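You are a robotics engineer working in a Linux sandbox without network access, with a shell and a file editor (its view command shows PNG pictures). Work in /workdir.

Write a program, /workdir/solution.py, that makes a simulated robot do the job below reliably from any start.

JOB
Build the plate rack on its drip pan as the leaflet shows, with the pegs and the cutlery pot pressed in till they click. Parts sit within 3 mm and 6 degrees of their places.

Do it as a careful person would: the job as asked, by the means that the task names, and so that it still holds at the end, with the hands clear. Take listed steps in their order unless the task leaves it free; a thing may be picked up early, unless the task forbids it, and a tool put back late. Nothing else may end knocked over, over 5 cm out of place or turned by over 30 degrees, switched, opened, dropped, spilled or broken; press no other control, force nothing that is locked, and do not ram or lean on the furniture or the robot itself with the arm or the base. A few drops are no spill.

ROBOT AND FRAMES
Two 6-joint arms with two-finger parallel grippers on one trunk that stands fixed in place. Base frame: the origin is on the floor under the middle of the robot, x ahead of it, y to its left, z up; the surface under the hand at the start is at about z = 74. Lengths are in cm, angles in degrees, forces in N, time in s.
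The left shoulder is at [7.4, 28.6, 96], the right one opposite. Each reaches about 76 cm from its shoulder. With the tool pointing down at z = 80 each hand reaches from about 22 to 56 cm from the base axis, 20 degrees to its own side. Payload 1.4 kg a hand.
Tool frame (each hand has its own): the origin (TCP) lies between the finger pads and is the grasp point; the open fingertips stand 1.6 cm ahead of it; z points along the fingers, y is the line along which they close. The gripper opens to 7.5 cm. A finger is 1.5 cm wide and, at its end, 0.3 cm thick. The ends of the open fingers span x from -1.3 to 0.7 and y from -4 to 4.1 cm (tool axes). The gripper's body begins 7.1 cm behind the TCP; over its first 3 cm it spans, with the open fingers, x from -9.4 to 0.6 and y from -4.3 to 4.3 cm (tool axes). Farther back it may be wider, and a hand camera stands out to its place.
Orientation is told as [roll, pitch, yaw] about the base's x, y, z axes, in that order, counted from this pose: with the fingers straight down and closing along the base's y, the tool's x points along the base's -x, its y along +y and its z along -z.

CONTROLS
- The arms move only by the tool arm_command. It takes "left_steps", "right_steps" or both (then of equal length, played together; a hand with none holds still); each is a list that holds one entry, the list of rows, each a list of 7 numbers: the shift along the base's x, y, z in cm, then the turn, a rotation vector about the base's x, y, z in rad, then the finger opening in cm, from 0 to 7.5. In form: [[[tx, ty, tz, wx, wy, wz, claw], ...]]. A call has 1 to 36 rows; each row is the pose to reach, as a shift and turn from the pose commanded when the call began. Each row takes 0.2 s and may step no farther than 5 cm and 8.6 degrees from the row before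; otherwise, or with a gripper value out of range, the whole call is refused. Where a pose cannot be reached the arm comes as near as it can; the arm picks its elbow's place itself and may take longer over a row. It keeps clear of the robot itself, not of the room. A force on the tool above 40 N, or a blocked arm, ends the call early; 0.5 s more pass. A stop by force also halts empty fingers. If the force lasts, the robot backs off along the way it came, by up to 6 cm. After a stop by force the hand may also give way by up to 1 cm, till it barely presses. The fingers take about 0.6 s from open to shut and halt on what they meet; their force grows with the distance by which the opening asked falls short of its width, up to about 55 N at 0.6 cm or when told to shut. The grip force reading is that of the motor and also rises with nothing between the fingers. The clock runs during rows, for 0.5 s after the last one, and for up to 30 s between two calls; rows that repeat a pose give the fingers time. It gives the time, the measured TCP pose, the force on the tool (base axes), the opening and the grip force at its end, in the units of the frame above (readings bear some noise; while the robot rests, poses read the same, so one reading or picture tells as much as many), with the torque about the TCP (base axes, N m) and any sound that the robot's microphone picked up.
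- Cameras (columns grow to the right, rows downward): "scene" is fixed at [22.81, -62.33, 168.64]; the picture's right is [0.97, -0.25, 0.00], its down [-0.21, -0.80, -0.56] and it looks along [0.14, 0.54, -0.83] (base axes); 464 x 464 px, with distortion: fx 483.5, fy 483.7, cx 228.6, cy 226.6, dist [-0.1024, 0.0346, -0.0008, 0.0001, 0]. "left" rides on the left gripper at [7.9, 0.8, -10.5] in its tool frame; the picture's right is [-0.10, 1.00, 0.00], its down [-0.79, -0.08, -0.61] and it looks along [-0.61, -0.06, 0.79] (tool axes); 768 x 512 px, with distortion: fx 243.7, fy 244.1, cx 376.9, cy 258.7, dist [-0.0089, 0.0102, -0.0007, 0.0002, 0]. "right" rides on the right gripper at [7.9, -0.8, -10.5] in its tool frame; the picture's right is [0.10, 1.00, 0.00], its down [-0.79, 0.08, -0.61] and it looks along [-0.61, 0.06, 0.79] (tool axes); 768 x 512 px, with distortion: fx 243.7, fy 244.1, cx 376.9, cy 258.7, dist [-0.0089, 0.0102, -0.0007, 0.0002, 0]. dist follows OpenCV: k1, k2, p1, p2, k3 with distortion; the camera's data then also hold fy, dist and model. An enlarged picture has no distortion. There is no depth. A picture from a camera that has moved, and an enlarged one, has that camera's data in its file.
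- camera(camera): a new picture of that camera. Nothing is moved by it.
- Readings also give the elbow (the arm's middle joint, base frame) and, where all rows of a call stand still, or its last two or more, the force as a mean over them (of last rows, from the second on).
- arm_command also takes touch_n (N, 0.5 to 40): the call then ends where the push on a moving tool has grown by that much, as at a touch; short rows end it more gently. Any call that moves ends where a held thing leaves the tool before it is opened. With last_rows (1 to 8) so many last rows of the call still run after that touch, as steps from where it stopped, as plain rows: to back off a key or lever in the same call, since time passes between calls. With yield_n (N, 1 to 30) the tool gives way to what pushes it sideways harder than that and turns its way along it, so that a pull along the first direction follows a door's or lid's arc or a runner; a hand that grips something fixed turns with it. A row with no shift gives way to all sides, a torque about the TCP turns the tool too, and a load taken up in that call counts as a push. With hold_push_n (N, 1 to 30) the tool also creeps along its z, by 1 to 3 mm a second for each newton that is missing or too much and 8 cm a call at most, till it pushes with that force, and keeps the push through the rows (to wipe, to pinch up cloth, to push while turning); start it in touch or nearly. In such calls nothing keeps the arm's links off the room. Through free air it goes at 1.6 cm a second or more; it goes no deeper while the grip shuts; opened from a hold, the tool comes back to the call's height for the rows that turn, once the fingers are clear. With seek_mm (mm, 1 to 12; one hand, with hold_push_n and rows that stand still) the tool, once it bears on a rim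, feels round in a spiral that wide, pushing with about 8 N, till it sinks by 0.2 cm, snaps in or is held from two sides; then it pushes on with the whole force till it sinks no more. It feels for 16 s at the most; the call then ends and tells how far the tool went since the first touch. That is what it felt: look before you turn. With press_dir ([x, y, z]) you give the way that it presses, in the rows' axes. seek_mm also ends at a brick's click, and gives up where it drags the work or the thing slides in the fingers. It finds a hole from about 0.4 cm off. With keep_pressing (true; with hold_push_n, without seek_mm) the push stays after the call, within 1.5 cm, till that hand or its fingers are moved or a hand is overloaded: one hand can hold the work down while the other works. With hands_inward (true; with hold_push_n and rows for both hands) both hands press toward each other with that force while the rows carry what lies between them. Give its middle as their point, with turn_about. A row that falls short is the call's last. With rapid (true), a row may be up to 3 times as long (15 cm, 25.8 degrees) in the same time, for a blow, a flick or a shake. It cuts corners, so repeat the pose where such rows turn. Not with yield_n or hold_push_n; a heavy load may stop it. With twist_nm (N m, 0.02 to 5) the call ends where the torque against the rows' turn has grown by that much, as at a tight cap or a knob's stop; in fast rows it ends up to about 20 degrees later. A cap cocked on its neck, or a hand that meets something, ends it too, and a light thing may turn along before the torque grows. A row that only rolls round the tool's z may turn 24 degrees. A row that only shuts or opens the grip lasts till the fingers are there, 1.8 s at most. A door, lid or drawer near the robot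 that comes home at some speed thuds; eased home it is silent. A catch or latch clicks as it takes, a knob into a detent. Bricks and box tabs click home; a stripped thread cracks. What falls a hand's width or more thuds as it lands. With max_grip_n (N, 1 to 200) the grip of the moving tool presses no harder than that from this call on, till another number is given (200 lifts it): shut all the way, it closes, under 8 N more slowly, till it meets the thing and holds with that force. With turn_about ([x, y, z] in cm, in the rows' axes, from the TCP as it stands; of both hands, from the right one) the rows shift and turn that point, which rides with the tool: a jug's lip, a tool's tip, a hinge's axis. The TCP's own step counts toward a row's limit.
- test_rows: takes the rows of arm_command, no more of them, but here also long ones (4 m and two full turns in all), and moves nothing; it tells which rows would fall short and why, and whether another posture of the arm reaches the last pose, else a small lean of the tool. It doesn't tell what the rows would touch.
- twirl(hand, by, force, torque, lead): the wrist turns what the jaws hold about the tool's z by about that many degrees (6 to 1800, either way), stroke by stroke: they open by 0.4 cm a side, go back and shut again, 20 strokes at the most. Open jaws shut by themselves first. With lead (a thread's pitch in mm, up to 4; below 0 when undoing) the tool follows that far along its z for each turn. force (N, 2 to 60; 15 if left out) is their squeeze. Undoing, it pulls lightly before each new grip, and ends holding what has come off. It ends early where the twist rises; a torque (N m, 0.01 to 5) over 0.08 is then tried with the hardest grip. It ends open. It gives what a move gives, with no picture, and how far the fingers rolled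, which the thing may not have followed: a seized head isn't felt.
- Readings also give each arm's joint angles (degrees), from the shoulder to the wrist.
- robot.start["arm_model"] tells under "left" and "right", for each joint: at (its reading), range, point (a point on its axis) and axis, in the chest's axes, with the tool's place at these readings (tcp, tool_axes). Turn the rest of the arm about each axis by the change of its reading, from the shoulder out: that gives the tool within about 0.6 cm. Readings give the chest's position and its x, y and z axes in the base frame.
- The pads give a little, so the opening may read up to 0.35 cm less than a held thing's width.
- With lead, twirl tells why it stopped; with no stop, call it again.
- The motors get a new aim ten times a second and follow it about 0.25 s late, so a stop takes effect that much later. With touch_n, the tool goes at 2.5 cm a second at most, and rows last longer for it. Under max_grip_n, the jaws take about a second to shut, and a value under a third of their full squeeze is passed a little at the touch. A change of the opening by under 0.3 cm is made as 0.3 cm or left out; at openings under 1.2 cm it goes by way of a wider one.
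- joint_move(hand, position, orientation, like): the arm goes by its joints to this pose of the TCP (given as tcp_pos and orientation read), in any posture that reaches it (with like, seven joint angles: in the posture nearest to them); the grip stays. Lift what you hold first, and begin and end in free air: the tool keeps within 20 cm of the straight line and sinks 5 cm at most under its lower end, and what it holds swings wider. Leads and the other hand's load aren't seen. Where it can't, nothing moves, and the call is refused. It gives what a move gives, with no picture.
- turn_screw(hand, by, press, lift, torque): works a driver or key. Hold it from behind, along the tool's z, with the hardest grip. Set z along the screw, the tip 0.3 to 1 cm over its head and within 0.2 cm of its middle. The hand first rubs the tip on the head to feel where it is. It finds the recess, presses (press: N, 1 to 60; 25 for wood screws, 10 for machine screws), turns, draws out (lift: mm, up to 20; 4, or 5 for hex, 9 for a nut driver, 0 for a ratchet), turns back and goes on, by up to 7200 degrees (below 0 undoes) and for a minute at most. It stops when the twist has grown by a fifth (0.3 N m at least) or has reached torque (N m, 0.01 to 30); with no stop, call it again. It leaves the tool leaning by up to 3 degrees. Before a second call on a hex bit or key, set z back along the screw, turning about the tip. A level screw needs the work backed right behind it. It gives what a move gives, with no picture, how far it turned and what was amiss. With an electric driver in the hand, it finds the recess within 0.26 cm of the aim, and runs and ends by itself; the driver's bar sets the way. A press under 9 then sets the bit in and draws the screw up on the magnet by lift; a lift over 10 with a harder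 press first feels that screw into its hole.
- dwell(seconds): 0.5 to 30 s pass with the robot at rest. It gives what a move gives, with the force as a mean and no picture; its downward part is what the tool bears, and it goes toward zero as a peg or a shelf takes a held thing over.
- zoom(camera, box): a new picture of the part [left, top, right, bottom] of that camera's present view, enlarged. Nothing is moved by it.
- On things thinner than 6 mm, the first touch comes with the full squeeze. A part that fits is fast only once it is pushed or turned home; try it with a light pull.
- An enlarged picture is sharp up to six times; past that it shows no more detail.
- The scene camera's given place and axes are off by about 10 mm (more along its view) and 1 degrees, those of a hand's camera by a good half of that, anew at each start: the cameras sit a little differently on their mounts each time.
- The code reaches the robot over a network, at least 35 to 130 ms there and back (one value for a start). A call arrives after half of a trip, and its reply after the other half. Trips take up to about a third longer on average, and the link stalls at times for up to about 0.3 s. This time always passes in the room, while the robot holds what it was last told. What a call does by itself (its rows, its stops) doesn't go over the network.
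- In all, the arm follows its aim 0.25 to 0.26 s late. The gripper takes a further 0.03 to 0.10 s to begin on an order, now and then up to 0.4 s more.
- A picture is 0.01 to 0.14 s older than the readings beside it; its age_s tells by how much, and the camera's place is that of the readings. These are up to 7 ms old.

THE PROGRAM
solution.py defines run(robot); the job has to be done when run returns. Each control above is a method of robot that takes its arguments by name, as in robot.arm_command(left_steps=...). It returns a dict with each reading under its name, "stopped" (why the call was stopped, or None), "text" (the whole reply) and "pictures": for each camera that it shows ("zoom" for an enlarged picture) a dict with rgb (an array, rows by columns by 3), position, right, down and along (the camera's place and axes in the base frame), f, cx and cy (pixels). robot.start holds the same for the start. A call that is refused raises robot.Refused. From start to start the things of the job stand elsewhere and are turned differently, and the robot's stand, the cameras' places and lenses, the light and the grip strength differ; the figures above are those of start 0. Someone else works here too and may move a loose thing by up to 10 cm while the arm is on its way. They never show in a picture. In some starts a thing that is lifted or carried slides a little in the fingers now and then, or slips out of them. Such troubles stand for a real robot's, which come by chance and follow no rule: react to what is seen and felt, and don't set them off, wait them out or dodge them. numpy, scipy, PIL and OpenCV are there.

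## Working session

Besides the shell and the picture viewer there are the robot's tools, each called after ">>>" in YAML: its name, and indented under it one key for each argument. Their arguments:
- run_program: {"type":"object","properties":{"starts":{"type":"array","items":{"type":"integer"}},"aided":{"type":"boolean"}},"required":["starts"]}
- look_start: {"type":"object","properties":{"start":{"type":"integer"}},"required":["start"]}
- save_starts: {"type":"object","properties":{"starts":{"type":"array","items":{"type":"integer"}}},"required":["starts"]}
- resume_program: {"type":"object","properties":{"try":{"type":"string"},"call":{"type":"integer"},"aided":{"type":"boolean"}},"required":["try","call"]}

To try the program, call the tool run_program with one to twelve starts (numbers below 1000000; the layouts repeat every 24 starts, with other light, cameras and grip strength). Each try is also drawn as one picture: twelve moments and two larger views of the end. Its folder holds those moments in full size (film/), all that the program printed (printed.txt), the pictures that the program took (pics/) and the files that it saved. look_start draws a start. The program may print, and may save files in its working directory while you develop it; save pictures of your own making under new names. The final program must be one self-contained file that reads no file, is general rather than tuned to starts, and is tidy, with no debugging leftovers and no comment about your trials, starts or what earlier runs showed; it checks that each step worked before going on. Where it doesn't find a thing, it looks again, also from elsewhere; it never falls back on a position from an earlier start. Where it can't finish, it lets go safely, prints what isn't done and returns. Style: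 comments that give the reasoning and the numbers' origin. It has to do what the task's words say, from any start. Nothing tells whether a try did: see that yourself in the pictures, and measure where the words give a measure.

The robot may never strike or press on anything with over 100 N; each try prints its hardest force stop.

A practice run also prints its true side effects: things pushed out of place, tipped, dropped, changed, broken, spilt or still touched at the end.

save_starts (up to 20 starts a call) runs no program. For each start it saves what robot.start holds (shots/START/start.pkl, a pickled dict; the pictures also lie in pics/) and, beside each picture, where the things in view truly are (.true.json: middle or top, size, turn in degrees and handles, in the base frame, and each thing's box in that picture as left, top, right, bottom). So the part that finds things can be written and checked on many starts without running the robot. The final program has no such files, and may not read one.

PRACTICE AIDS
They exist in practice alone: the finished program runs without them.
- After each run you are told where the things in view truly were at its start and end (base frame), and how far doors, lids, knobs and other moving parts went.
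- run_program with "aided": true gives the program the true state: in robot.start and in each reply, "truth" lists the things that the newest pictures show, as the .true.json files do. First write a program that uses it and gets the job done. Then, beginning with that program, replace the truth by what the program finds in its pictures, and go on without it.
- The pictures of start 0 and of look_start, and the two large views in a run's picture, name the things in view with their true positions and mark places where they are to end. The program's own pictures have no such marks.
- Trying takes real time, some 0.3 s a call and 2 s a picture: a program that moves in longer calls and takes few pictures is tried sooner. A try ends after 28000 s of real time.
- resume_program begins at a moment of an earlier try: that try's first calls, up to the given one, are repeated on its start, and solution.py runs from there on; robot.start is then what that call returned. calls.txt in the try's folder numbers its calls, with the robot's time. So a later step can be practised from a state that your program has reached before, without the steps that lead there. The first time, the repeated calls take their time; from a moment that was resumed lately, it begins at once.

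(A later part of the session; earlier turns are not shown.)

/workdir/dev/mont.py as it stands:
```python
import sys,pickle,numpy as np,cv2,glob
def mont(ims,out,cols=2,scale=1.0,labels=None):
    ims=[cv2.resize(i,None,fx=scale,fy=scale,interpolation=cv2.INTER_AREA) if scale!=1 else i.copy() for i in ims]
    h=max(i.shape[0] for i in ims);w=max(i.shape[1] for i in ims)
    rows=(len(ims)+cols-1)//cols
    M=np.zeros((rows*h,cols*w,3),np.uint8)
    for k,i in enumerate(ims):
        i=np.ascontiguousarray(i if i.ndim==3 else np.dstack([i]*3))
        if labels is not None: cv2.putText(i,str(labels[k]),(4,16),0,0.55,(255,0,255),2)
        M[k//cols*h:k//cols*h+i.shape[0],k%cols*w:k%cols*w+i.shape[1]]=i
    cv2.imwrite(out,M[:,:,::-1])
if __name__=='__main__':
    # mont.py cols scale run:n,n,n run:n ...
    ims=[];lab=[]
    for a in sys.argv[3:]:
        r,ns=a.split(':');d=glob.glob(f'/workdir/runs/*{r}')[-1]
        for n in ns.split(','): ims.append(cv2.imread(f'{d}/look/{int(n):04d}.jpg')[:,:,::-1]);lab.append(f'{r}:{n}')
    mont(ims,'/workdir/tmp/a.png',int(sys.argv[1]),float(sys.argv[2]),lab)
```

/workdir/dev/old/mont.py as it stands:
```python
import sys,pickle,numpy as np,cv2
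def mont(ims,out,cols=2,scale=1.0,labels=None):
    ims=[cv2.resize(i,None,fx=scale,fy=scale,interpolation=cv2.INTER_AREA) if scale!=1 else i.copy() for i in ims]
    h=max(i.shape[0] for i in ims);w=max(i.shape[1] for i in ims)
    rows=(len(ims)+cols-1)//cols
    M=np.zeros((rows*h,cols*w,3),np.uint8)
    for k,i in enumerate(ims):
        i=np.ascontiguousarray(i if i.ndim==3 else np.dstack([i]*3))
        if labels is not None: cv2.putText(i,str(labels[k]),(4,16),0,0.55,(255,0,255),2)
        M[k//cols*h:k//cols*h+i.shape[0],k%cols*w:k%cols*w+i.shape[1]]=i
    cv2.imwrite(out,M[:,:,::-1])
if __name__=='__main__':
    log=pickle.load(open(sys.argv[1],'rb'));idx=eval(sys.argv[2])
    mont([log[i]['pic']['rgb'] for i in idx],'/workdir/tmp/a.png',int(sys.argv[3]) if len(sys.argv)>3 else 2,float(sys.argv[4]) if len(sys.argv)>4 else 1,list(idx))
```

View /workdir/tmp/a.png

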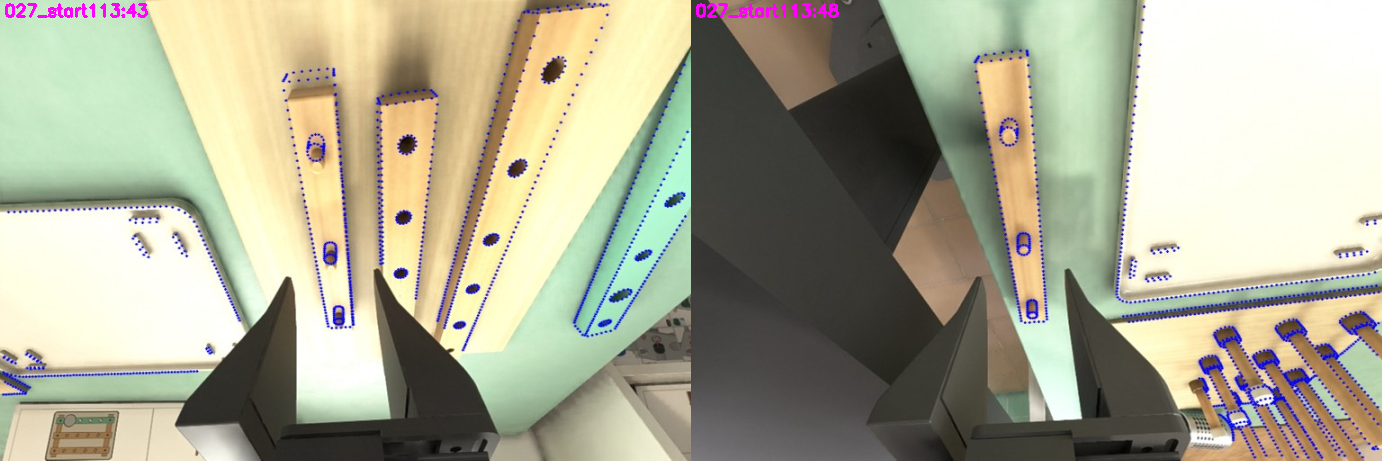

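```bash
cd /workdir; sed -n '199,213p;278,313p;344,368p;383,421p' runs/027_start113/log.txt | grep -v "^   \|survey" | cut -c1-170 | awk '!/look/ || NR<60 || 1' | grep -v "\[4[3-6][0-9]\] look [lr] .*RK" | head -90; python dev/mont.py 3 0.6 027_start113:227,311,318,322,324,325
```

```text
[225] t358 pick left plain rail [-5.   0.9  1.5]z[-0.17 -0.98 -0.  ]
  [227] look l RK+71/72:0.09 fo+74/61:0.02 fo+76/77:0.07 pa+75/80:0.03 st+58/54:0.04 pl+63/63:0.43 pl+80/81:0.08
  [228] steer [-0.35  0.06  0.43] -> [-0.09  0.03  0.06] F [-0.8  0.5  1.5] play -0.14
  [230] look l RK+68/70:0.46 fo+71/66:0.19 fo+78/72:0.17 pa+76/82:0.07 st+51/52:0.06 pl+41/41:0.32 pl-10/6:0.02
  [231] steer [-0.16  0.5   1.93] -> [-0.55  0.27  1.18] F [ 0.2  6.9 36.5] play 0.14
  [232] STOP/SOUND stopped in row 2 (left hand): the force on the tool passed its limit at 41 N (the readings are from after the stop); the commanded pose is now the meas
[232] t385 recover the left arm stopped: stopped in row 2 (left hand): the force on the tool passed its limit at 41 N (the readings are from after the stop); the commande
[233] t386 fetch back rail
[233] t386 choose back rail
[233] t386 pick left plain rail [-5.   0.9  1.5]z[-0.57 -0.82 -0.  ]
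  [235] look l RK+61/57:0.17 fo+70/63:0.03 fo+75/66:0.03 pa+67/68:0.02 st+56/54:0.06 pl-18/18:0.25 pl-5/5:0.03
  [236] look l RK+61/58:0.19 fo+70/62:0.06 fo+76/68:0.07 pa+67/67:0.02 st+57/55:0.06 pl-19/19:0.34 pl-8/4:0.01
[236] t391 recover the plain rail did not show where expected
[236] t391 lose plain rail
[309] t511 pick left plain rail [5.  0.9 1.5]z[-0.57 -0.82 -0.  ]
  [312] look l RK+69/62:0.17 pl+83/80:0.11 fo+76/73:0.01 fo+70/65:0.01 pa+65/71:0.04 st+57/53:0.02 pl+53/53:0.36!
  [313] steer [-1.23  0.09 -0.89] -> [ 0.2  -0.23  0.1 ] F [-1.6 -1.  -0.1] play 0.00
  [315] look l RK+72/62:0.14 pl+84/84:0.07 fo+68/60:0.01 fo+78/72:0.06 pa+71/76:0.02 st+54/43:0.03 pl+41/41:0.06
  [316] steer [-0.1   0.13  0.4 ] -> [-0.18 -0.1   0.25] F [-4.3  0.8  8.5] play 0.09
  [317] steer [-0.18 -0.1   0.25] -> [-0.18 -0.11  0.21] F [-0.1  4.2 12.7] play 0.14
  [320] look l RK+69/64:0.07 pl+85/83:0.04 fo+73/67:0.02 fo+68/65:0.04 pa+72/81:0.01 st+55/51:0.03 pl*+46/46:0.06
[320] t531 pass_over plain rail [ 31.   4. 100.]z[ 0.52 -0.74 -0.42] [-3.   0.   2.2]z[ 0.34  0.   -0.94]
  [322] look l RK+70/72:0.29 pl+73/70:0.03 fo+76/75:0.05 pa+72/72:0.04 st+54/53:0.02 pl*+50/50:0.05
  [324] look r RK+64/61:0.15 pl+75/78:0.03 fo+61/59:0.04 fo+77/79:0.03 pa+53/54:0.01 pl-10/3:0.03
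  [325] look r RK+65/62:0.08 pl+76/80:0.03 fo+69/60:0.02 fo+77/78:0.04 pa+53/54:0.01 pl-11/4:0.01
[325] t542 recover the plain rail did not show where expected
[325] t542 set_down plain rail
  [327] look l RK+68/66:0.10 pl+81/83:0.01 fo+72/72:0.02 fo+71/66:0.03 pa+67/77:0.02 st+58/53:0.05 pl*+47/47:0.14
  [328] steer [0.14 0.05 1.35] -> [-0.15  0.04  0.1 ] F [-1.5 -1.1  0.7] play -0.14
  [329] steer [-0.15  0.04  0.1 ] -> [-0.02 -0.02 -0.  ] F [-2.5 -1.  -0.4] play -0.14
  [330] look l RK+68/64:0.04 pl+83/80:0.01 fo+75/74:0.02 fo+69/62:0.01 pa+73/79:0.01 st+57/52:0.06 pl*+50/50:0.03
  [331] steer* [-0.03 -0.04 -0.05] -> [-0.01 -0.03 -0.01] F [-2.9 -1.2 -0.6] play -0.14
  [332] steer* [-0.01 -0.03  0.32] -> [0.03 0.01 0.04] F [-0.7 -0.4 -0.4] play -0.14
  [333] steer* [0.03 0.01 0.37] -> [-0.08 -0.01  0.03] F [-0.6 -0.4  0.1] play -0.09
  [334] steer* [-0.08 -0.01  0.36] -> [-0.1  -0.03  0.11] F [ 0.8 -0.3 -0.4] play -0.01
  [335] steer* [-0.1  -0.03  0.44] -> [-0.11 -0.03  0.1 ] F [-0.7 -0.9  1.7] play 0.03
  [336] steer* [-0.11 -0.03  0.43] -> [-0.12 -0.09  0.33] F [-2.5  0.4  5.8] play -0.00
  [337] steer* [-0.12 -0.09  0.66] -> [-0.11 -0.22  0.58] F [-5.1  1.7 11.9] play -0.14
  [338] steer* [0. 0. 0.] -> [ 0.04 -0.03  0.11] F [-3.3  2.5  3.2] play 0.00
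[340] t564 fetch middle rail
[340] t564 choose middle rail
[340] t564 pick left plain rail [5.  0.9 0.9]z[-0.17 -0.98 -0.  ]
  [343] look l RK+69/66:0.08 pl+82/81:0.02 fo+75/61:0.01 fo+77/73:0.09 pa+70/74:0.02 st+58/48:0.05 pl+62/62:0.33
  [345] look l RK+66/68:0.06 pl+74/79:0.02 fo+72/65:0.01 fo+73/67:0.09 pa+68/74:0.02 st+53/52:0.04 pl+57/57:0.05
  [346] steer [0.01 0.17 0.11] -> [ 0.02 -0.03 -0.04] F [-2.2 -0.7  0.5] play -0.14
[347] t579 recover the plain rail did not show where expected
[347] t579 lose plain rail
[388] t651 pick left plain rail [5.  0.9 0.9]z[-0.17 -0.98 -0.  ]
  [390] look l RK+67/73:0.11 pl+70/70:0.03 fo+86/86:0.02 fo+68/73:0.05 pa+74/77:0.03 pl+51/51:0.40
  [391] steer [-0.28  0.1   0.29] -> [ 0.09 -0.01  0.01] F [-1.1  1.   0.5] play -0.14
  [393] look l RK+63/74:0.08 fo+67/75:0.16 pa+80/80:0.04 pl+33/33:0.16
  [394] steer [-0.23 -0.14  0.45] -> [-0.24 -0.05  0.32] F [-4.3 -5.7 25. ] play -0.14
  [395] steer [-0.24 -0.05  0.32] -> [-0.24 -0.06  0.28] F [-4.  -5.  26.4] play -0.14
  [398] look l RK+61/74:0.13 fo+64/79:0.08 pa+77/77:0.01 pl*-25/25:0.10
  [399] look l RK+64/75:0.07 fo+69/76:0.06 pa+76/76:0.03 pl*+43/43:1.00
[399] t664 pass_over plain rail [ 31.   4. 100.]z[ 0.52 -0.74 -0.42] [-3.   0.   2.2]z[ 0.34 -0.   -0.94]
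  [401] look l RK+75/76:0.19 pl+84/76:0.03 fo+74/74:0.03 pa+78/79:0.03 st+65/55:0.01 pl*+46/46:0.20
  [403] look r RK+67/62:0.13 pl+80/76:0.04 fo+65/58:0.02 fo+74/70:0.02 pa+58/61:0.01 pl-12/4:0.27
  [404] look r RK+66/62:0.09 pl+79/76:0.05 fo+70/58:0.02 fo+74/71:0.05 pa+57/60:0.00 pl-12/3:0.26
[404] t675 recover the plain rail did not show where expected
[404] t675 set_down plain rail
  [406] look l RK+64/71:0.10 fo+72/72:0.01 fo+69/69:0.06 pa+71/77:0.04 pl*+50/50:0.24
  [407] steer [-0.1  -0.23  1.76] -> [ 0.22 -0.09  0.55] F [-3.3 -0.8 12.5] play -0.14
  [408] steer [ 0.22 -0.09  0.55] -> [ 0.2  -0.    0.41] F [-5.4 -3.5 21.4] play -0.14
  [409] look l RK+62/69:0.19 fo+79/73:0.07 pa+83/84:0.01 pl*-20/20:0.18
  [410] steer [ 0.33 -0.04  0.53] -> [0.33 0.   0.4 ] F [-7.  -2.4 26.2] play -0.14
  [411] steer [0.33 0.   0.4 ] -> [0.3  0.05 0.17] F [-9.3 -2.6 28.3] play -0.14
  [412] steer* [0.3  0.05 0.17] -> [0.31 0.06 0.17] F [-7.5 -3.1 29. ] play -0.14
  [413] steer* [0.31 0.06 0.5 ] -> [0.2  0.1  0.22] F [-7.9 -4.6 32.1] play -0.13
  [414] STOP/SOUND stopped in row 3 (left hand): the force on the tool passed its limit at 40 N (the readings are from after the stop); the commanded pose is now the meas
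[414] t690 recover the left arm stopped: stopped in row 3 (left hand): the force on the tool passed its limit at 40 N (the readings are from after the stop); the commande
[428] t707 pick left plain rail [-5.   0.9  0.9]z[-0.17 -0.98 -0.  ]
  [432] steer [ 0.45 -0.48  0.54] -> [ 0.2  -0.07  0.12] F [-2.5  0.6 -0.2] play -0.14
[436] t720 recover the plain rail did not show where expected
[436] t720 lose plain rail
  [455] look l gr+74/81:0.16
  [471] look r st+70/59:0.04 po+61/67:0.03
  [473] look r st+65/57:0.02 po+66/74:0.02
  find plain rail True [47.7 25.7 76.4]z[ 0.41  0.81 -0.42] yaw 153 cpu 15
[473] t773 fetch middle rail
[473] t773 choose middle rail
[473] t773 pick left plain rail [-5.   0.9  0.9]z[-0.17 -0.98 -0.  ]
  [475] look l RK+71/73:0.21 pl+77/79:0.06 fo+74/65:0.04 fo+82/80:0.07 pa+74/81:0.02 st+52/46:0.05 pl+33/33:0.22
  [477] look l RK+68/73:0.10 pl+72/73:0.03 fo+76/71:0.02 fo+79/72:0.13 pa+74/76:0.01 st+51/55:0.07 pl-30/30:0.02
  [478] look l RK+68/73:0.06 pl+71/75:0.03 fo+75/69:0.03 fo+79/71:0.04 pa+73/75:0.01 st+51/56:0.03 pl-30/30:0.02
  [479] look l RK+70/75:0.09 pl+74/75:0.03 fo+76/72:0.04 fo+79/71:0.12 pa+76/78:0.01 st+52/56:0.06 pl-31/31:0.05
[479] t797 recover the plain rail did not show where expected
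[479] t797 lose plain rail[ WARN:0@0.023] global loadsave.cpp:275 findDecoder imread_('/workdir/runs/027_start113/look/0311.jpg'): can't open/read file: check file path/integrity
Traceback (most recent call last):
  File "/workdir/dev/mont.py", line 17, in <module>
    for n in ns.split(','): ims.append(cv2.imread(f'{d}/look/{int(n):04d}.jpg')[:,:,::-1]);lab.append(f'{r}:{n}')
                                       ~~~~~~~~~~~~~~~~~~~~~~~~~~~~~~~~~~~~~~~~^^^^^^^^^^
TypeError: 'NoneType' object is not subscriptable
```

View /workdir/tmp/a.png

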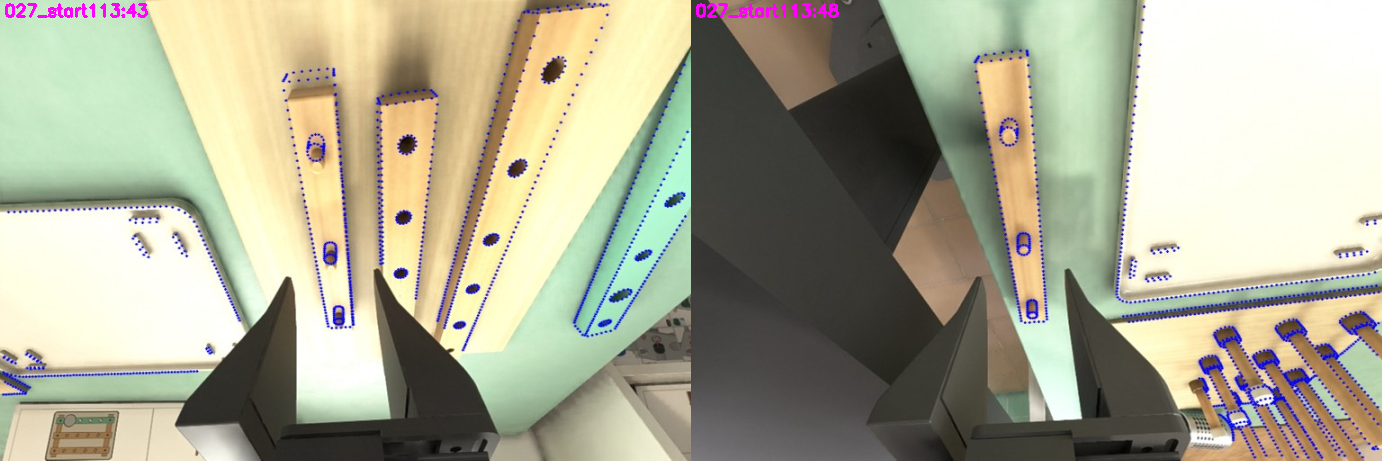

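```bash
cd /workdir; wc -l src/*.py; cat src/k_rack.py
```

```text
   120 src/a_geom.py
    92 src/b_kin.py
   234 src/c_shapes.py
   180 src/d_view.py
   209 src/e_world.py
   205 src/f_arm.py
    95 src/g_plan.py
   169 src/h_grasp.py
   284 src/i_find.py
   281 src/j_job.py
   515 src/k_rack.py
  2384 total


# ---------------------------------------------------------------------------------------------
# Building the rack
# ---------------------------------------------------------------------------------------------

HOVER = 0.45                                  # cm over the mouth at which a part is lined up
CAUGHT = 0.6                                  # cm over its seat from which a pressed part may lift its rail
# Offsets (cm, along and across the view) for further tries at a hole; its chamfer catches 1.5 mm.
TRIES = [(0, 0), (0, 0), (0, 0.16), (0, -0.16), (0.16, 0), (-0.16, 0), (0, 0),
         (0.2, 0.2), (-0.2, -0.2), (0.2, -0.2), (-0.2, 0.2)]
ATTEMPTS = 7                                  # at one place, counting those that a moved or slipped part spoils
SEARCHES = 4                                  # of the whole table, for a thing that the job can't go on without
FLUSH = 0.15                                  # cm over its seat; a peg stands 0.35 to 0.5 high till it clicks
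PEG_GIVES = 22                                # N of those asked for; a peg clicks at 13 to 22
TOLERANCE = 0.3                               # cm, from the task
SEATED = 0.33                                 # cm that a seated bar may seem too high; on a lug it is 0.55


class Place:
    """Where a part belongs, as a pose in the pan's frame, and the places that it rests on. It meets
    the mouth of its pocket or hole at `mouth` cm over its seat, with the given points of its own."""

    def __init__(self, name, kind, local, bases=()):
        self.name, self.kind, self.local, self.bases, self.thing = name, kind, local, bases, None
        self.pressed = len(bases) == 1
        self.mouth, self.points = [(LUG_HEIGHT, [(-8, 0, 0), (8, 0, 0)]), (TENON, [(0, 0, -TENON)]),
                                   (PIN_HEIGHT, [(-PIN_HOLE_X, 0, 0), (PIN_HOLE_X, 0, 0)])][len(bases)]


def leaflet_places(pan, stand):
    """The leaflet's steps 2 to 8 in order. In a row the far pegs go first, so none is reached over."""
    feet = [Place(f"{side} foot", "foot", pose((x, 0, PAN_FLOOR), yawed(90)))
            for side, x in (("left", -PIN_HOLE_X), ("right", PIN_HOLE_X))]
    rails = [Place(f"{row} rail", kind, pose((0, y, PAN_FLOOR + FOOT[2])), feet)
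             for row, kind, y in zip(("back", "middle", "front"), ("plain rail", "plain rail", "green rail"), PIN_X[::-1])]
    pressed = []
    for rail, kind, holes in zip(rails + rails[2:], ("long peg", "long peg", "short peg", "pot"),
                                 (PEG_HOLE_X, PEG_HOLE_X, PEG_HOLE_X[:3], PEG_HOLE_X[3:])):
        row = [Place(f"{kind} in hole {PEG_HOLE_X.index(x) + 1} of the {rail.name}", kind,
                     rail.local @ pose((x, 0, RAIL[2])), [rail]) for x in holes]
        pressed += sorted(row, key=lambda place: -norm((pan @ place.local)[:3, 3] - stand))
    return feet + rails + pressed


class Job(Bench):
    def __init__(self, robot):
        super().__init__(robot)
        self.slots, self.places, self.doubtful = list(STAND_SLOTS), [], []
        self.trouble = None                      # the last failure, until it has been cleared up
        self.witness, self.caught = None, False  # for the part being fitted: the arm that watches, and whether it is well in
        self.pot.collar = pose((*RING_AT, RING_TOP))

    # -- Where things are and where they go

    def lost(self):
        return [thing for thing in self.kit if thing not in self.world.things and thing not in self.pan.riders]

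    def unfilled(self):
        return [place for place in self.places if not place.thing]

    def lose(self, thing):
        """A part that has gone from the rack has to be fitted anew. One that bears others is only hidden by them."""
        for place in [place for place in self.places if place.thing is thing]:
            if any(other.thing for other in self.places if place in other.bases):
                return
            self.pan.riders.remove(thing)
            place.thing = None
        super().lose(thing)

    def stock(self, kind):
        """The parts of a kind that are to be had, as things or as slots of the stand, with their poses.
        They come in lots by urgency: one that lies loose on the pan is in the way, so it should be the next."""
        loose = [(thing, thing.pose) for thing in self.world.things if thing.kind == kind and thing not in self.pan.riders]
        on_pan = [(thing, frame) for thing, frame in loose if (abs((inv(self.pan.frame) @ frame)[:2, 3]) < PAN_HALF).all()]
        standing = [(slot, self.stand.frame @ pose((*slot[1], COLLAR_TOP))) for slot in self.slots if slot[0] == kind]
        return [lot for lot in (on_pan, loose, standing) if lot]

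    def take_stock(self):
        """Find the kit while the arms' errors are still unknown. An edge that is mistaken at the outset can hold the filter
        off the truth, so each fixture in turn is tried as the first, and what agrees best with the views is kept."""
        views, blank, outcomes = self.survey(), self.world.state(), []
        for fixtures in itertools.permutations(self.kit[:2]):
            for thing in fixtures:
                self.seek(thing, views)
            review(self.world, views)
            for thing in self.kit[2:]:
                self.seek(thing, views)
            outcomes.append((agreement(self.world, views), self.world.state()))
            self.world.revert(blank)
        self.world.revert(max(outcomes, key=lambda outcome: outcome[0])[1])

    def gather(self, kind=None):
        """Search the table for the things whose places are unknown. What stays hidden is sought
        again, from elsewhere, if it is a fixture or if no other part of this kind is left."""
        for _ in range(SEARCHES):
            needed = [self.pan, self.stand] + [thing for thing in self.lost() if thing.kind == kind and not self.stock(kind)]
            if any(thing.searches < (SEARCHES if thing in needed else 1) for thing in self.lost()):
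                views = self.survey()
                for thing in self.lost():
                    self.seek(thing, views)
        for fixture in set(self.lost()) & {self.pan, self.stand}:
            raise Failed(f"the {fixture.kind} cannot be found")

    def seek(self, thing, views):
        before, thing.searches = thing.frame, thing.searches + 1
        if thing in self.lost() and not self.still_in_collar(thing, views):
            if find(self.world, thing, views, self.solids(self.world.things)) and thing is self.pan:
                self.orient_pan(before)

    def still_in_collar(self, thing, views):
        if thing.collar is None or self.stand in self.lost():
            return False
        before = self.world.state()
        self.world.spawn(thing, self.stand, thing.collar, spread(0.04, 1))
        fits = [(self.world.see(thing, view, firm=True), thing.last_fit) for view in replay(views)]
        support = [fit.support * seen for seen, fit in fits if fit]
        if len(support) < 3 or np.median(support) < CONVINCING:
            self.world.revert(before)
        return thing in self.world.things

    def orient_pan(self, before):
        """The pan looks the same both ways round. The green rail goes on the side of the arm that
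        fetches the short pegs, or stays where it is, and what was built rides along."""
        ways = [self.pan.frame, self.pan.frame @ pose(rotation=yawed(180))]
        holes = [(x, PIN_X[0], 0) for x in PEG_HOLE_X[:3]]
        self.pan.frame = min(ways, key=lambda way: -way[:3, 0] @ before[:3, 0] if self.pan.riders
                             else norm(apply(way, holes) - self.arms[1].linkage.base).max())
        for rider in self.pan.riders:
            self.world.spawn(rider, self.pan, inv(before) @ rider.frame, spread((0.12, 0.12, 0.02), 0.4))

    def stays_on_board(self, frame, roll):
        """Whether a pot that lies at this pose can roll so many cm either way and keep its weight over the board."""
        local = inv(self.stand.frame) @ frame
        weights = apply(local, POT_HEIGHT / 3 * UP) + np.outer((-roll, roll), np.cross(local[:3, 2], UP))
        return (abs(weights[:, :2]) < BOARD[:2] / 2 - 0.5).all()

    def secure_pot(self):
        """A pot that lies on the board rolls by about 1 cm while the pegs are drawn. From the edge
        it would drop off and run on, perhaps off the table, so it is first laid farther in."""
        pot, how = self.pot, HANDLING["pot"]
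        self.gather()
        if pot.holder:
            return self.set_down(pot)
        if pot in self.lost() or pot.frame[2, 3] < ON_SOMETHING + POT_RADIUS or self.stays_on_board(pot.frame, 2.5):
            return
        room, axis = self.room(without=pot), np.linspace(POT_RADIUS - TENON, POT_HEIGHT - 1, 5)[:, None] * UP
        spots = [pose((x, y, 0)) @ pot.frame for x, y in shifts(12, 1)]
        spots = [spot for spot in spots if self.stays_on_board(spot, 4)
                 and room.distance(apply(spot, axis) + UP).min() > POT_RADIUS + 0.7]
        for spot, arm in itertools.product(spots[:30], self.arms[::-1]):
            costs, spins = stances(arm, room, "pot", pot.frame, how.grasps)
            costs += stances(arm, room, "pot", spot, how.grasps)[0] + how.carrying
            if costs.min() < 2 * HAND_OVER:
                self.pick(arm, pot, (spins @ how.grasps)[costs.argmin()])
                pot.origin = spot
                self.set_down(pot)
                return self.confirm(arm, WIDE, pot)

    def goal(self, place, height=0.0):
        """The pose for a part at this height over its seat, going by the parts that it rests on."""
        asked = [base.thing.frame @ inv(base.local) @ place.local for base in place.bases] or [self.pan.frame @ place.local]
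        frame = asked[0]
        if len(asked) == 2:
            left, right = (apply(frame, point) for frame, point in zip(asked, place.points))
            frame = pose((left + right) / 2, yawed(yaw_of(right - left)))
        return raised(aligned(frame, 2, UP), height)

    def offsets(self, place, thing):
        return apply(thing.pose, place.points) - apply(self.goal(place), place.points)

    def height(self, place, thing):
        return self.offsets(place, thing)[:, 2].max()

    # -- Getting a part into a hand that can fit it

    def finishing(self, place, without=None):
        """For each arm, the cost of fitting a part with each grasp."""
        how, room = HANDLING[place.kind], self.room(without=without)
        return {arm: stances(arm, room, place.kind, self.goal(place), how.grasps, pressed=place.pressed)[0] + how.fitting
                for arm in self.arms}

    def best_of(self, place, lot, aside):
        """The arm, the part and the grasp that serve this place best, or None."""
        how, options = HANDLING[place.kind], []
        finish = self.finishing(place, lot[0][0] if len(lot) == 1 else None)
        for arm, (source, frame) in itertools.product(self.arms, lot):
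            costs, spins = stances(arm, self.room(), place.kind, frame, how.grasps, 0.5 if aside else 1, aside=aside)
            options += [(costs[k] + how.carrying[k], finish[arm][k], arm, source, spins[k] @ how.grasps[k])
                        for k in np.flatnonzero(np.isfinite(costs))]
        # Plans with a hand-over take long to work out, so only the easiest grasps are followed up.
        options.sort(key=lambda option: option[0])
        best = min(options, key=lambda option: sum(option[:2]), default=(np.inf, np.inf))
        rounds = (options[:8], False, 2 * HAND_OVER), (options[8:30], False, np.inf), (options[:8], True, np.inf)
        for batch, again, beyond in rounds:
            for cost, _, arm, source, grasp in batch:
                if sum(best[:2]) >= beyond:
                    rest = self.onward(arm, place.kind, grasp, finish, again)[0]
                    best = min(best, (cost, rest, arm, source, grasp), key=lambda option: sum(option[:2]))
        return best[2:] if np.isfinite(best[1]) else None

    def choose(self, place):
        for lot, aside in itertools.product(self.stock(place.kind), (0, 0.65, -0.65)):
            best = self.best_of(place, lot, aside)
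            if best:
                arm, source, grasp = best
                return arm, source if isinstance(source, Thing) else self.single_out(source), grasp @ pose((0, aside, 0))
        loose = [thing for thing in self.world.things if thing.kind == place.kind and thing not in self.pan.riders]
        raise Missing(loose, f"no hand can bring a {place.kind} to its place")

    def single_out(self, slot):
        """A peg that is about to be taken becomes a thing of its own."""
        self.slots.remove(slot)
        self.stand.shape = stand_shape(self.slots)
        peg = Thing(slot[0])
        peg.collar = pose((*slot[1], COLLAR_TOP))
        self.kit.append(peg)
        return self.world.spawn(peg, self.stand, peg.collar, spread(0.04, 1))

    def fetch(self, place):
        """A part for this place, held so that it can be fitted, and its frame turned to suit."""
        thing = next((thing for thing in self.world.things if thing.holder), None)
        if thing and thing.kind != place.kind:
            self.set_down(thing)
        if not thing or not thing.holder:
            arm, thing, grasp = self.choose(place)
            self.pick(arm, thing, grasp)
        how = HANDLING[place.kind]
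        for _ in range(3):
            grasp = inv(thing.frame)
            (cost,), (spin,) = stances(thing.holder, self.room(), place.kind, self.goal(place), grasp[None], 0.5, place.pressed)
            cost, passed = cost if how.fits(grasp) else np.inf, np.inf
            if cost > 2 * HAND_OVER:
                passed, meeting, theirs = self.onward(thing.holder, place.kind, grasp, self.finishing(place), np.isinf(cost))
            if cost < passed:
                thing.frame = thing.frame @ inv(spin)
                return thing
            if np.isinf(passed):
                break
            self.pass_over(thing, meeting, theirs)
        self.set_down(thing)
        raise Failed(f"the {place.kind} could not be brought to its place as it was held")

    # -- Fitting it

    def post_witness(self, place, thing):
        """The holder's camera can't tell how far off a pressed part is or how it leans toward it, so the other
        hand's camera watches from the side: from as low and as square to the first as gives a clear view."""
        arm, other, seat = thing.holder, self.other(thing.holder), self.goal(place)
        target, tools = seat[:3, 3] + 3 * UP, []
        for aside, lean, distance in itertools.product(range(-42, 43, 7), (12, 22, 32, 42, 50), (24, 29, 35)):
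            tool = tool_pose((0, 0, 0), yaw_of(target - other.linkage.base) + aside, lean)
            tools.append(pose(target - apply(tool @ other.mount, distance * unit(np.array(AFAR_RAY)))) @ tool)
        tools, work = np.array(tools), seat @ inv(thing.frame)
        aim = arm.linkage.chain(pushing_aims(arm, work, FORCES[-2], seat[:3, 3]))[0]
        room = self.room(*[arm_solid(arm, tool, arm.width) for tool in (arm.tool, work, aim, backed(work, BACK))])
        cost = strain(other, tools) / 4 + 2 * tightness(room.clearance(other, tools, hand_balls(FULL_OPEN)) - 2)
        points = apply(seat, [(x, y, z) for x, y in ((0.7, 0), (-0.7, 0), (0, 0.7), (0, -0.7)) for z in (0.1, 0.6, 1.5, 3, 5)])
        solids = self.world.solids((thing, arm, other)) + [(arm.shape, inv(work))]
        for k in np.flatnonzero(np.isfinite(cost)):
            eye = (tools[k] @ other.mount)[:3, 3]
            shown = 1 - np.any([solid.hides(apply(back, points), apply(back, eye)) for solid, back in solids], 0).mean()
            square = abs(np.cross(unit(target - eye), unit((target - arm.eye[:3, 3]) * [1, 1, 0]))[2])
            cost[k] += norm(target - eye) / 60 - 3 * shown ** 2 * square
        other.opening = FULL_OPEN
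        return other if any(self.reaches(other, tools[k]) for k in np.argsort(cost)[:5] if np.isfinite(cost[k])) else None

    def look_at(self, place, thing):
        """Look at the part together with what it goes on. Once it is well in its hole, neither can have strayed."""
        if self.caught:
            self.look(thing.holder, framing(thing))
        else:
            self.confirm(thing.holder, framing(thing), thing, self.pan, *[base.thing for base in place.bases if place.pressed])
        if self.witness:
            self.look(self.witness, AFAR, [] if self.caught else [thing])
        self.caught = self.caught or place.pressed and self.height(place, thing) < CAUGHT

    def line_up(self, place, thing, aside):
        """Bring the part over the mouth, by sight. Each step lands 0.6 mm off by chance, so the demand eases."""
        for within in (0.07, 0.1, 0.1, 0.12, 0.15, 0.2):
            self.look_at(place, thing)
            over = pose(aside) @ self.goal(place, place.mouth + HOVER)
            if norm((apply(thing.pose, place.points) - apply(over, place.points)) * [1, 1, 0.25]).max() < within:
                return
            thing.holder.steer(over @ inv(thing.frame))

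    def lower(self, place, thing, aside):
        """Tells whether the part went in: a loose one to its seat, a pressed one past the mouth."""
        self.descend(thing, pose(aside) @ self.goal(place, place.mouth - 0.5), place.mouth + 0.5)
        self.look_at(place, thing)
        if place.pressed:
            return thing.holder.clicks > 0 or self.height(place, thing) < place.mouth - 0.1
        return abs(self.offsets(place, thing)[:, 2]).max() < SEATED

    def press(self, place, thing, aside):
        """Push harder and harder, keeping the part upright over its hole, and tell whether it clicked.
        On the rim a hard push would twist it out of the fingers, so that waits till the tenon is in."""
        arm, flush = thing.holder, False

        def push(force, height):
            arm.push(pose(aside) @ self.goal(place, height) @ inv(thing.frame), force, thing.pose[:3, 3])

        try:
            for force in FORCES:
                if arm.clicks or flush or not self.caught and self.height(place, thing) > place.mouth - min(0.35, force / 70):
                    break
                push(force, self.height(place, thing))
                arm.unsettle(0.7, 2)
                if not arm.clicks:
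                    self.world.loosen([thing], between_pads(thing, spread((0.05, 0.02, 0.05), (0.2, 1.5, 0.2))))
                    self.look_at(place, thing)
                    # A peg that creeps home between two calls clicks unheard.
                    flush = "peg" in place.kind and force > PEG_GIVES and self.height(place, thing) < FLUSH
        except Failed as trouble:
            print(f"{place.name}: {trouble}")
        push(0, 0 if arm.clicks or flush else self.height(place, thing))
        return arm.clicks > 0 or flush

    def back_off(self, place, thing):
        """The part stood on the rim. That tells how far from the camera it is, which pictures tell poorly."""
        arm, offsets = thing.holder, self.offsets(place, thing)
        point, short = apply(thing.pose, place.points)[offsets[:, 2].argmax()], place.mouth - offsets[:, 2].max()
        self.world.loosen([thing], between_pads(thing, SLIDE / 16))
        if abs(short) < 0.6 and not self.witness:
            self.world.assume(thing, place.bases[0].thing if place.pressed else self.pan, point, [short], 0.08 ** 2, axes=[2])
        self.jostle()
        arm.steer(raised(arm.tool, place.mouth + HOVER - self.offsets(place, thing)[:, 2].min()))

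    def jostle(self):
        """A touch may have moved the pan, the rack in its pockets, and each part within its play."""
        self.world.loosen([self.pan, *self.pan.riders], spread((0.04, 0.04, 0), (0, 0, 0.15)))
        if self.pan.riders:
            self.world.loosen(self.pan.riders, spread((0.06, 0.06, 0), (0, 0, 0.15)))
        for rider in self.pan.riders:
            self.world.loosen([rider], spread((0.025, 0.025, 0.01), 0.08))

    def fit(self, place, thing):
        arm, held = thing.holder, inv(thing.frame)
        inward = unit((arm.linkage.base - self.goal(place)[:3, 3]) * [1, 1, 0])
        above = [pose(back * inward) @ self.goal(place, up) @ held for up, back in ((7, 0), (7, 3), (6, 6), (4.5, 2))]
        start = self.first_free(arm, above, 1.5)
        arm.tried.append(self.goal(place) @ held)
        self.travel(arm, self.goal(place, LIFT) @ held if start is None else start)
        self.confirm(arm, WIDE, thing, self.pan)
        if len(self.pan.riders) > 2:
            self.rule_out_lookalikes(self.pan)
        self.witness = self.post_witness(place, thing) if place.pressed else None
        if self.witness:
            self.look(self.witness, AFAR, [thing])
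        self.travel(arm, self.goal(place, place.mouth + HOVER + 0.1) @ inv(thing.frame), 1.5)
        arm.clicks, self.caught = 0, False
        for along, across in TRIES:
            aside = yawed(yaw_of(thing.pose[:3, 3] - arm.eye[:3, 3])) @ [along, across, 0]
            if self.caught:  # it stays in its hole and is rocked a little
                done = self.press(place, thing, aside)
            else:
                self.line_up(place, thing, aside)
                done = self.lower(place, thing, aside) and (not place.pressed or self.press(place, thing, np.zeros(3)))
            if done:
                break
            if not self.caught:
                self.back_off(place, thing)
            if thing.kind in BARS and angle_between((held @ thing.frame)[:3, 0], (1, 0, 0)) > 8:
                raise Failed(f"the {thing.kind} has turned in the fingers")
        else:
            if not self.caught:
                raise Failed(f"the {place.name} does not go in")
            self.doubtful.append(place)
        try:
            self.let_go(thing)
        finally:
            self.jostle()
            if place.pressed:
                self.fasten(place, thing)
        if not place.pressed:
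            self.accept(place, thing, arm)

    def lies_within(self, place, thing, limit):
        miss = self.offsets(place, thing)
        return abs(miss[:, 2]).max() < limit and norm(miss).max() < limit + 0.15

    def overlook(self, arm, *watched):
        """Look at the rack from above, on this arm's side. Returns what showed."""
        toward = (self.pan.frame[:3, 3] - arm.linkage.base) * [1, 1, 0]
        self.park(self.other(arm))
        tool = self.first_free(arm, [tool_pose(self.pan.frame[:3, 3] - back * unit(toward) + up * UP, yaw_of(toward), lean)
                                     for up in (17, 24) for back, lean in ((5, 12), (10, 25), (0, 0), (15, 35))], 2.5)
        return self.look(arm, WIDE, watched) if tool is not None and self.reaches(arm, tool) else []

    def accept(self, place, thing, arm):
        """A loose part that is seen to lie in its place rides with the pan from now on."""
        self.confirm(arm, WIDE, thing)
        self.rule_out_lookalikes(thing)
        for looker in (self.other(arm), arm):
            if not self.lies_within(place, thing, 0.22):  # one picture tells heights poorly
                self.world.loosen([thing], spread(0.15, 0.3))
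                self.overlook(looker, thing)
        if not self.lies_within(place, thing, SEATED):
            raise Failed(f"the {place.name} is not seated")
        play = in_axes(thing.frame) @ spread((0.12, 0.1, 0.04), (0.3, 0.15, 0.6)) @ in_axes(thing.frame).T
        self.world.assume(thing, self.pan, thing.frame[:3, 3], gap(self.goal(place), thing.frame), play)
        self.pan.riders.append(thing)
        place.thing = thing

    def fasten(self, place, thing):
        """A part that has clicked in is one piece with its rail. It may lean a few degrees, so only its foot is looked for."""
        rail = place.bases[0]
        self.world.forget(thing)
        self.kit.remove(thing)
        rail.thing.shape = rail.thing.shape.bearing(thing.shape, *(inv(rail.local) @ place.local)[:3, 3], RAIL[2] + 2)
        place.thing = thing

    # -- The whole

    def recover(self, trouble, put_back):
        """Get the hands clear, and give up on the places of the parts that have gone missing or left a hand.
        The pan and the rack have more likely shown badly than moved, so a survey has to tell."""
        lost, rack = {thing for thing in getattr(trouble, "things", ()) if not thing.holder}, [self.pan, *self.pan.riders]
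        for arm in self.arms:
            load = self.held(arm)
            if load and HANDLING[load.kind].fills(arm.width):
                self.world.loosen([load], between_pads(load, 4 * SLIDE))
            elif load:
                lost.add(load)
        for thing in lost.difference(rack).intersection(self.world.things):
            self.lose(thing)
        for arm in sorted(self.arms, key=lambda arm: self.held(arm) is not None):
            arm.load = np.zeros(6)
            if not self.held(arm) and arm.opening < 1:
                arm.grip(min(FULL_OPEN, arm.width + 2))
            room, balls = self.surroundings(arm)
            if room.clearance(arm, arm.tool[None], balls)[0] < 2 or arm.tool[2, 3] < TABLE_Z + 18:
                arm.line(raised(arm.tool, LIFT) if self.held(arm) else backed(arm.tool, BACK))
        for load in filter(None, map(self.held, self.arms)):
            if put_back or load.kind in BARS:
                self.set_down(load)
        if lost.intersection(rack, self.world.things):
            self.world.loosen(rack, NUDGE)
            self.survey()

    def insist(self, name, action, times):
        """Try an action up to so many times, clearing up after each failure. Tells whether it worked.
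        A part that keeps failing is put back, to be looked at and taken anew. A bar is put back
        at once: its ends hardly show while it is held, so it may have slid by a hole unnoticed."""
        for count in range(times):
            try:
                if self.trouble:
                    self.recover(self.trouble, put_back=count % 3 == 0)
                    self.trouble = None
                action()
                return True
            except (Failed, self.arms[0].robot.Refused, ValueError) as error:  # the last from a fit that degenerates
                self.trouble = error
                print(f"{name}: {error}")
        return False

    def plan(self):
        self.take_stock()
        self.gather()
        self.places = leaflet_places(self.pan.frame, self.arms[1].linkage.base)

    def fill(self, last):
        """Fill the places up to this one; a search may show that an earlier one is empty again."""
        while not last.thing:
            self.gather(self.unfilled()[0].kind)
            place = self.unfilled()[0]
            self.fit(place, self.fetch(place))
        for arm in self.arms:
            arm.tried = []

    def build(self):
        """The whole job up to the last part; tells whether all of them are in."""
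        if not self.insist("looking round", self.plan, 3):
            return False
        self.insist("securing the pot", self.secure_pot, 3)
        return all(self.insist(place.name, lambda: self.fill(place), ATTEMPTS) for place in self.places)

    def clear_off(self):
        """Set down what is still held and take the hands away."""
        for load in filter(None, map(self.held, self.arms)):
            self.set_down(load)
        for arm in self.arms:
            self.park(arm)

    def inspect(self):
        """From both sides: does each part show in its place, with the hands off?"""
        shown = set()
        for arm in self.arms:
            self.jostle()
            if self.overlook(arm, self.pan):
                shown.update(filter(self.sits, self.places))
            self.park(arm)
        self.doubtful = [place for place in self.places if place not in shown or place in self.doubtful]

    def sits(self, place):
        """Whether the last picture shows the part's outline within the tolerance of its place."""
        if place.pressed:
            part, frame, play = Thing(place.kind, self.goal(place)), self.goal(place), spread(0.05, 2)
        else:
            part, frame, play = place.thing, self.pan.frame @ place.local, spread(0.08, 0.3)
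        fit = self.view.fit(self.world.outline(self.view, part), frame, play)
        return fit is not None and fit.support > ENOUGH and norm(fit.step[:3]) < TOLERANCE


def run(robot):
    job = Job(robot)
    built = job.build()
    if not job.insist("clearing off", job.clear_off, 3):
        print("Not done: the hands could not be taken clear.")
    if not built:
        print("Not done:", ", ".join(place.name for place in job.unfilled()) or "the whole rack")
    elif not job.insist("the last look", job.inspect, 2) or job.doubtful:
        print("Fitted, but not seen to be home:", ", ".join(place.name for place in job.doubtful) or "the rack")
    else:
        print("The rack is built.")
```

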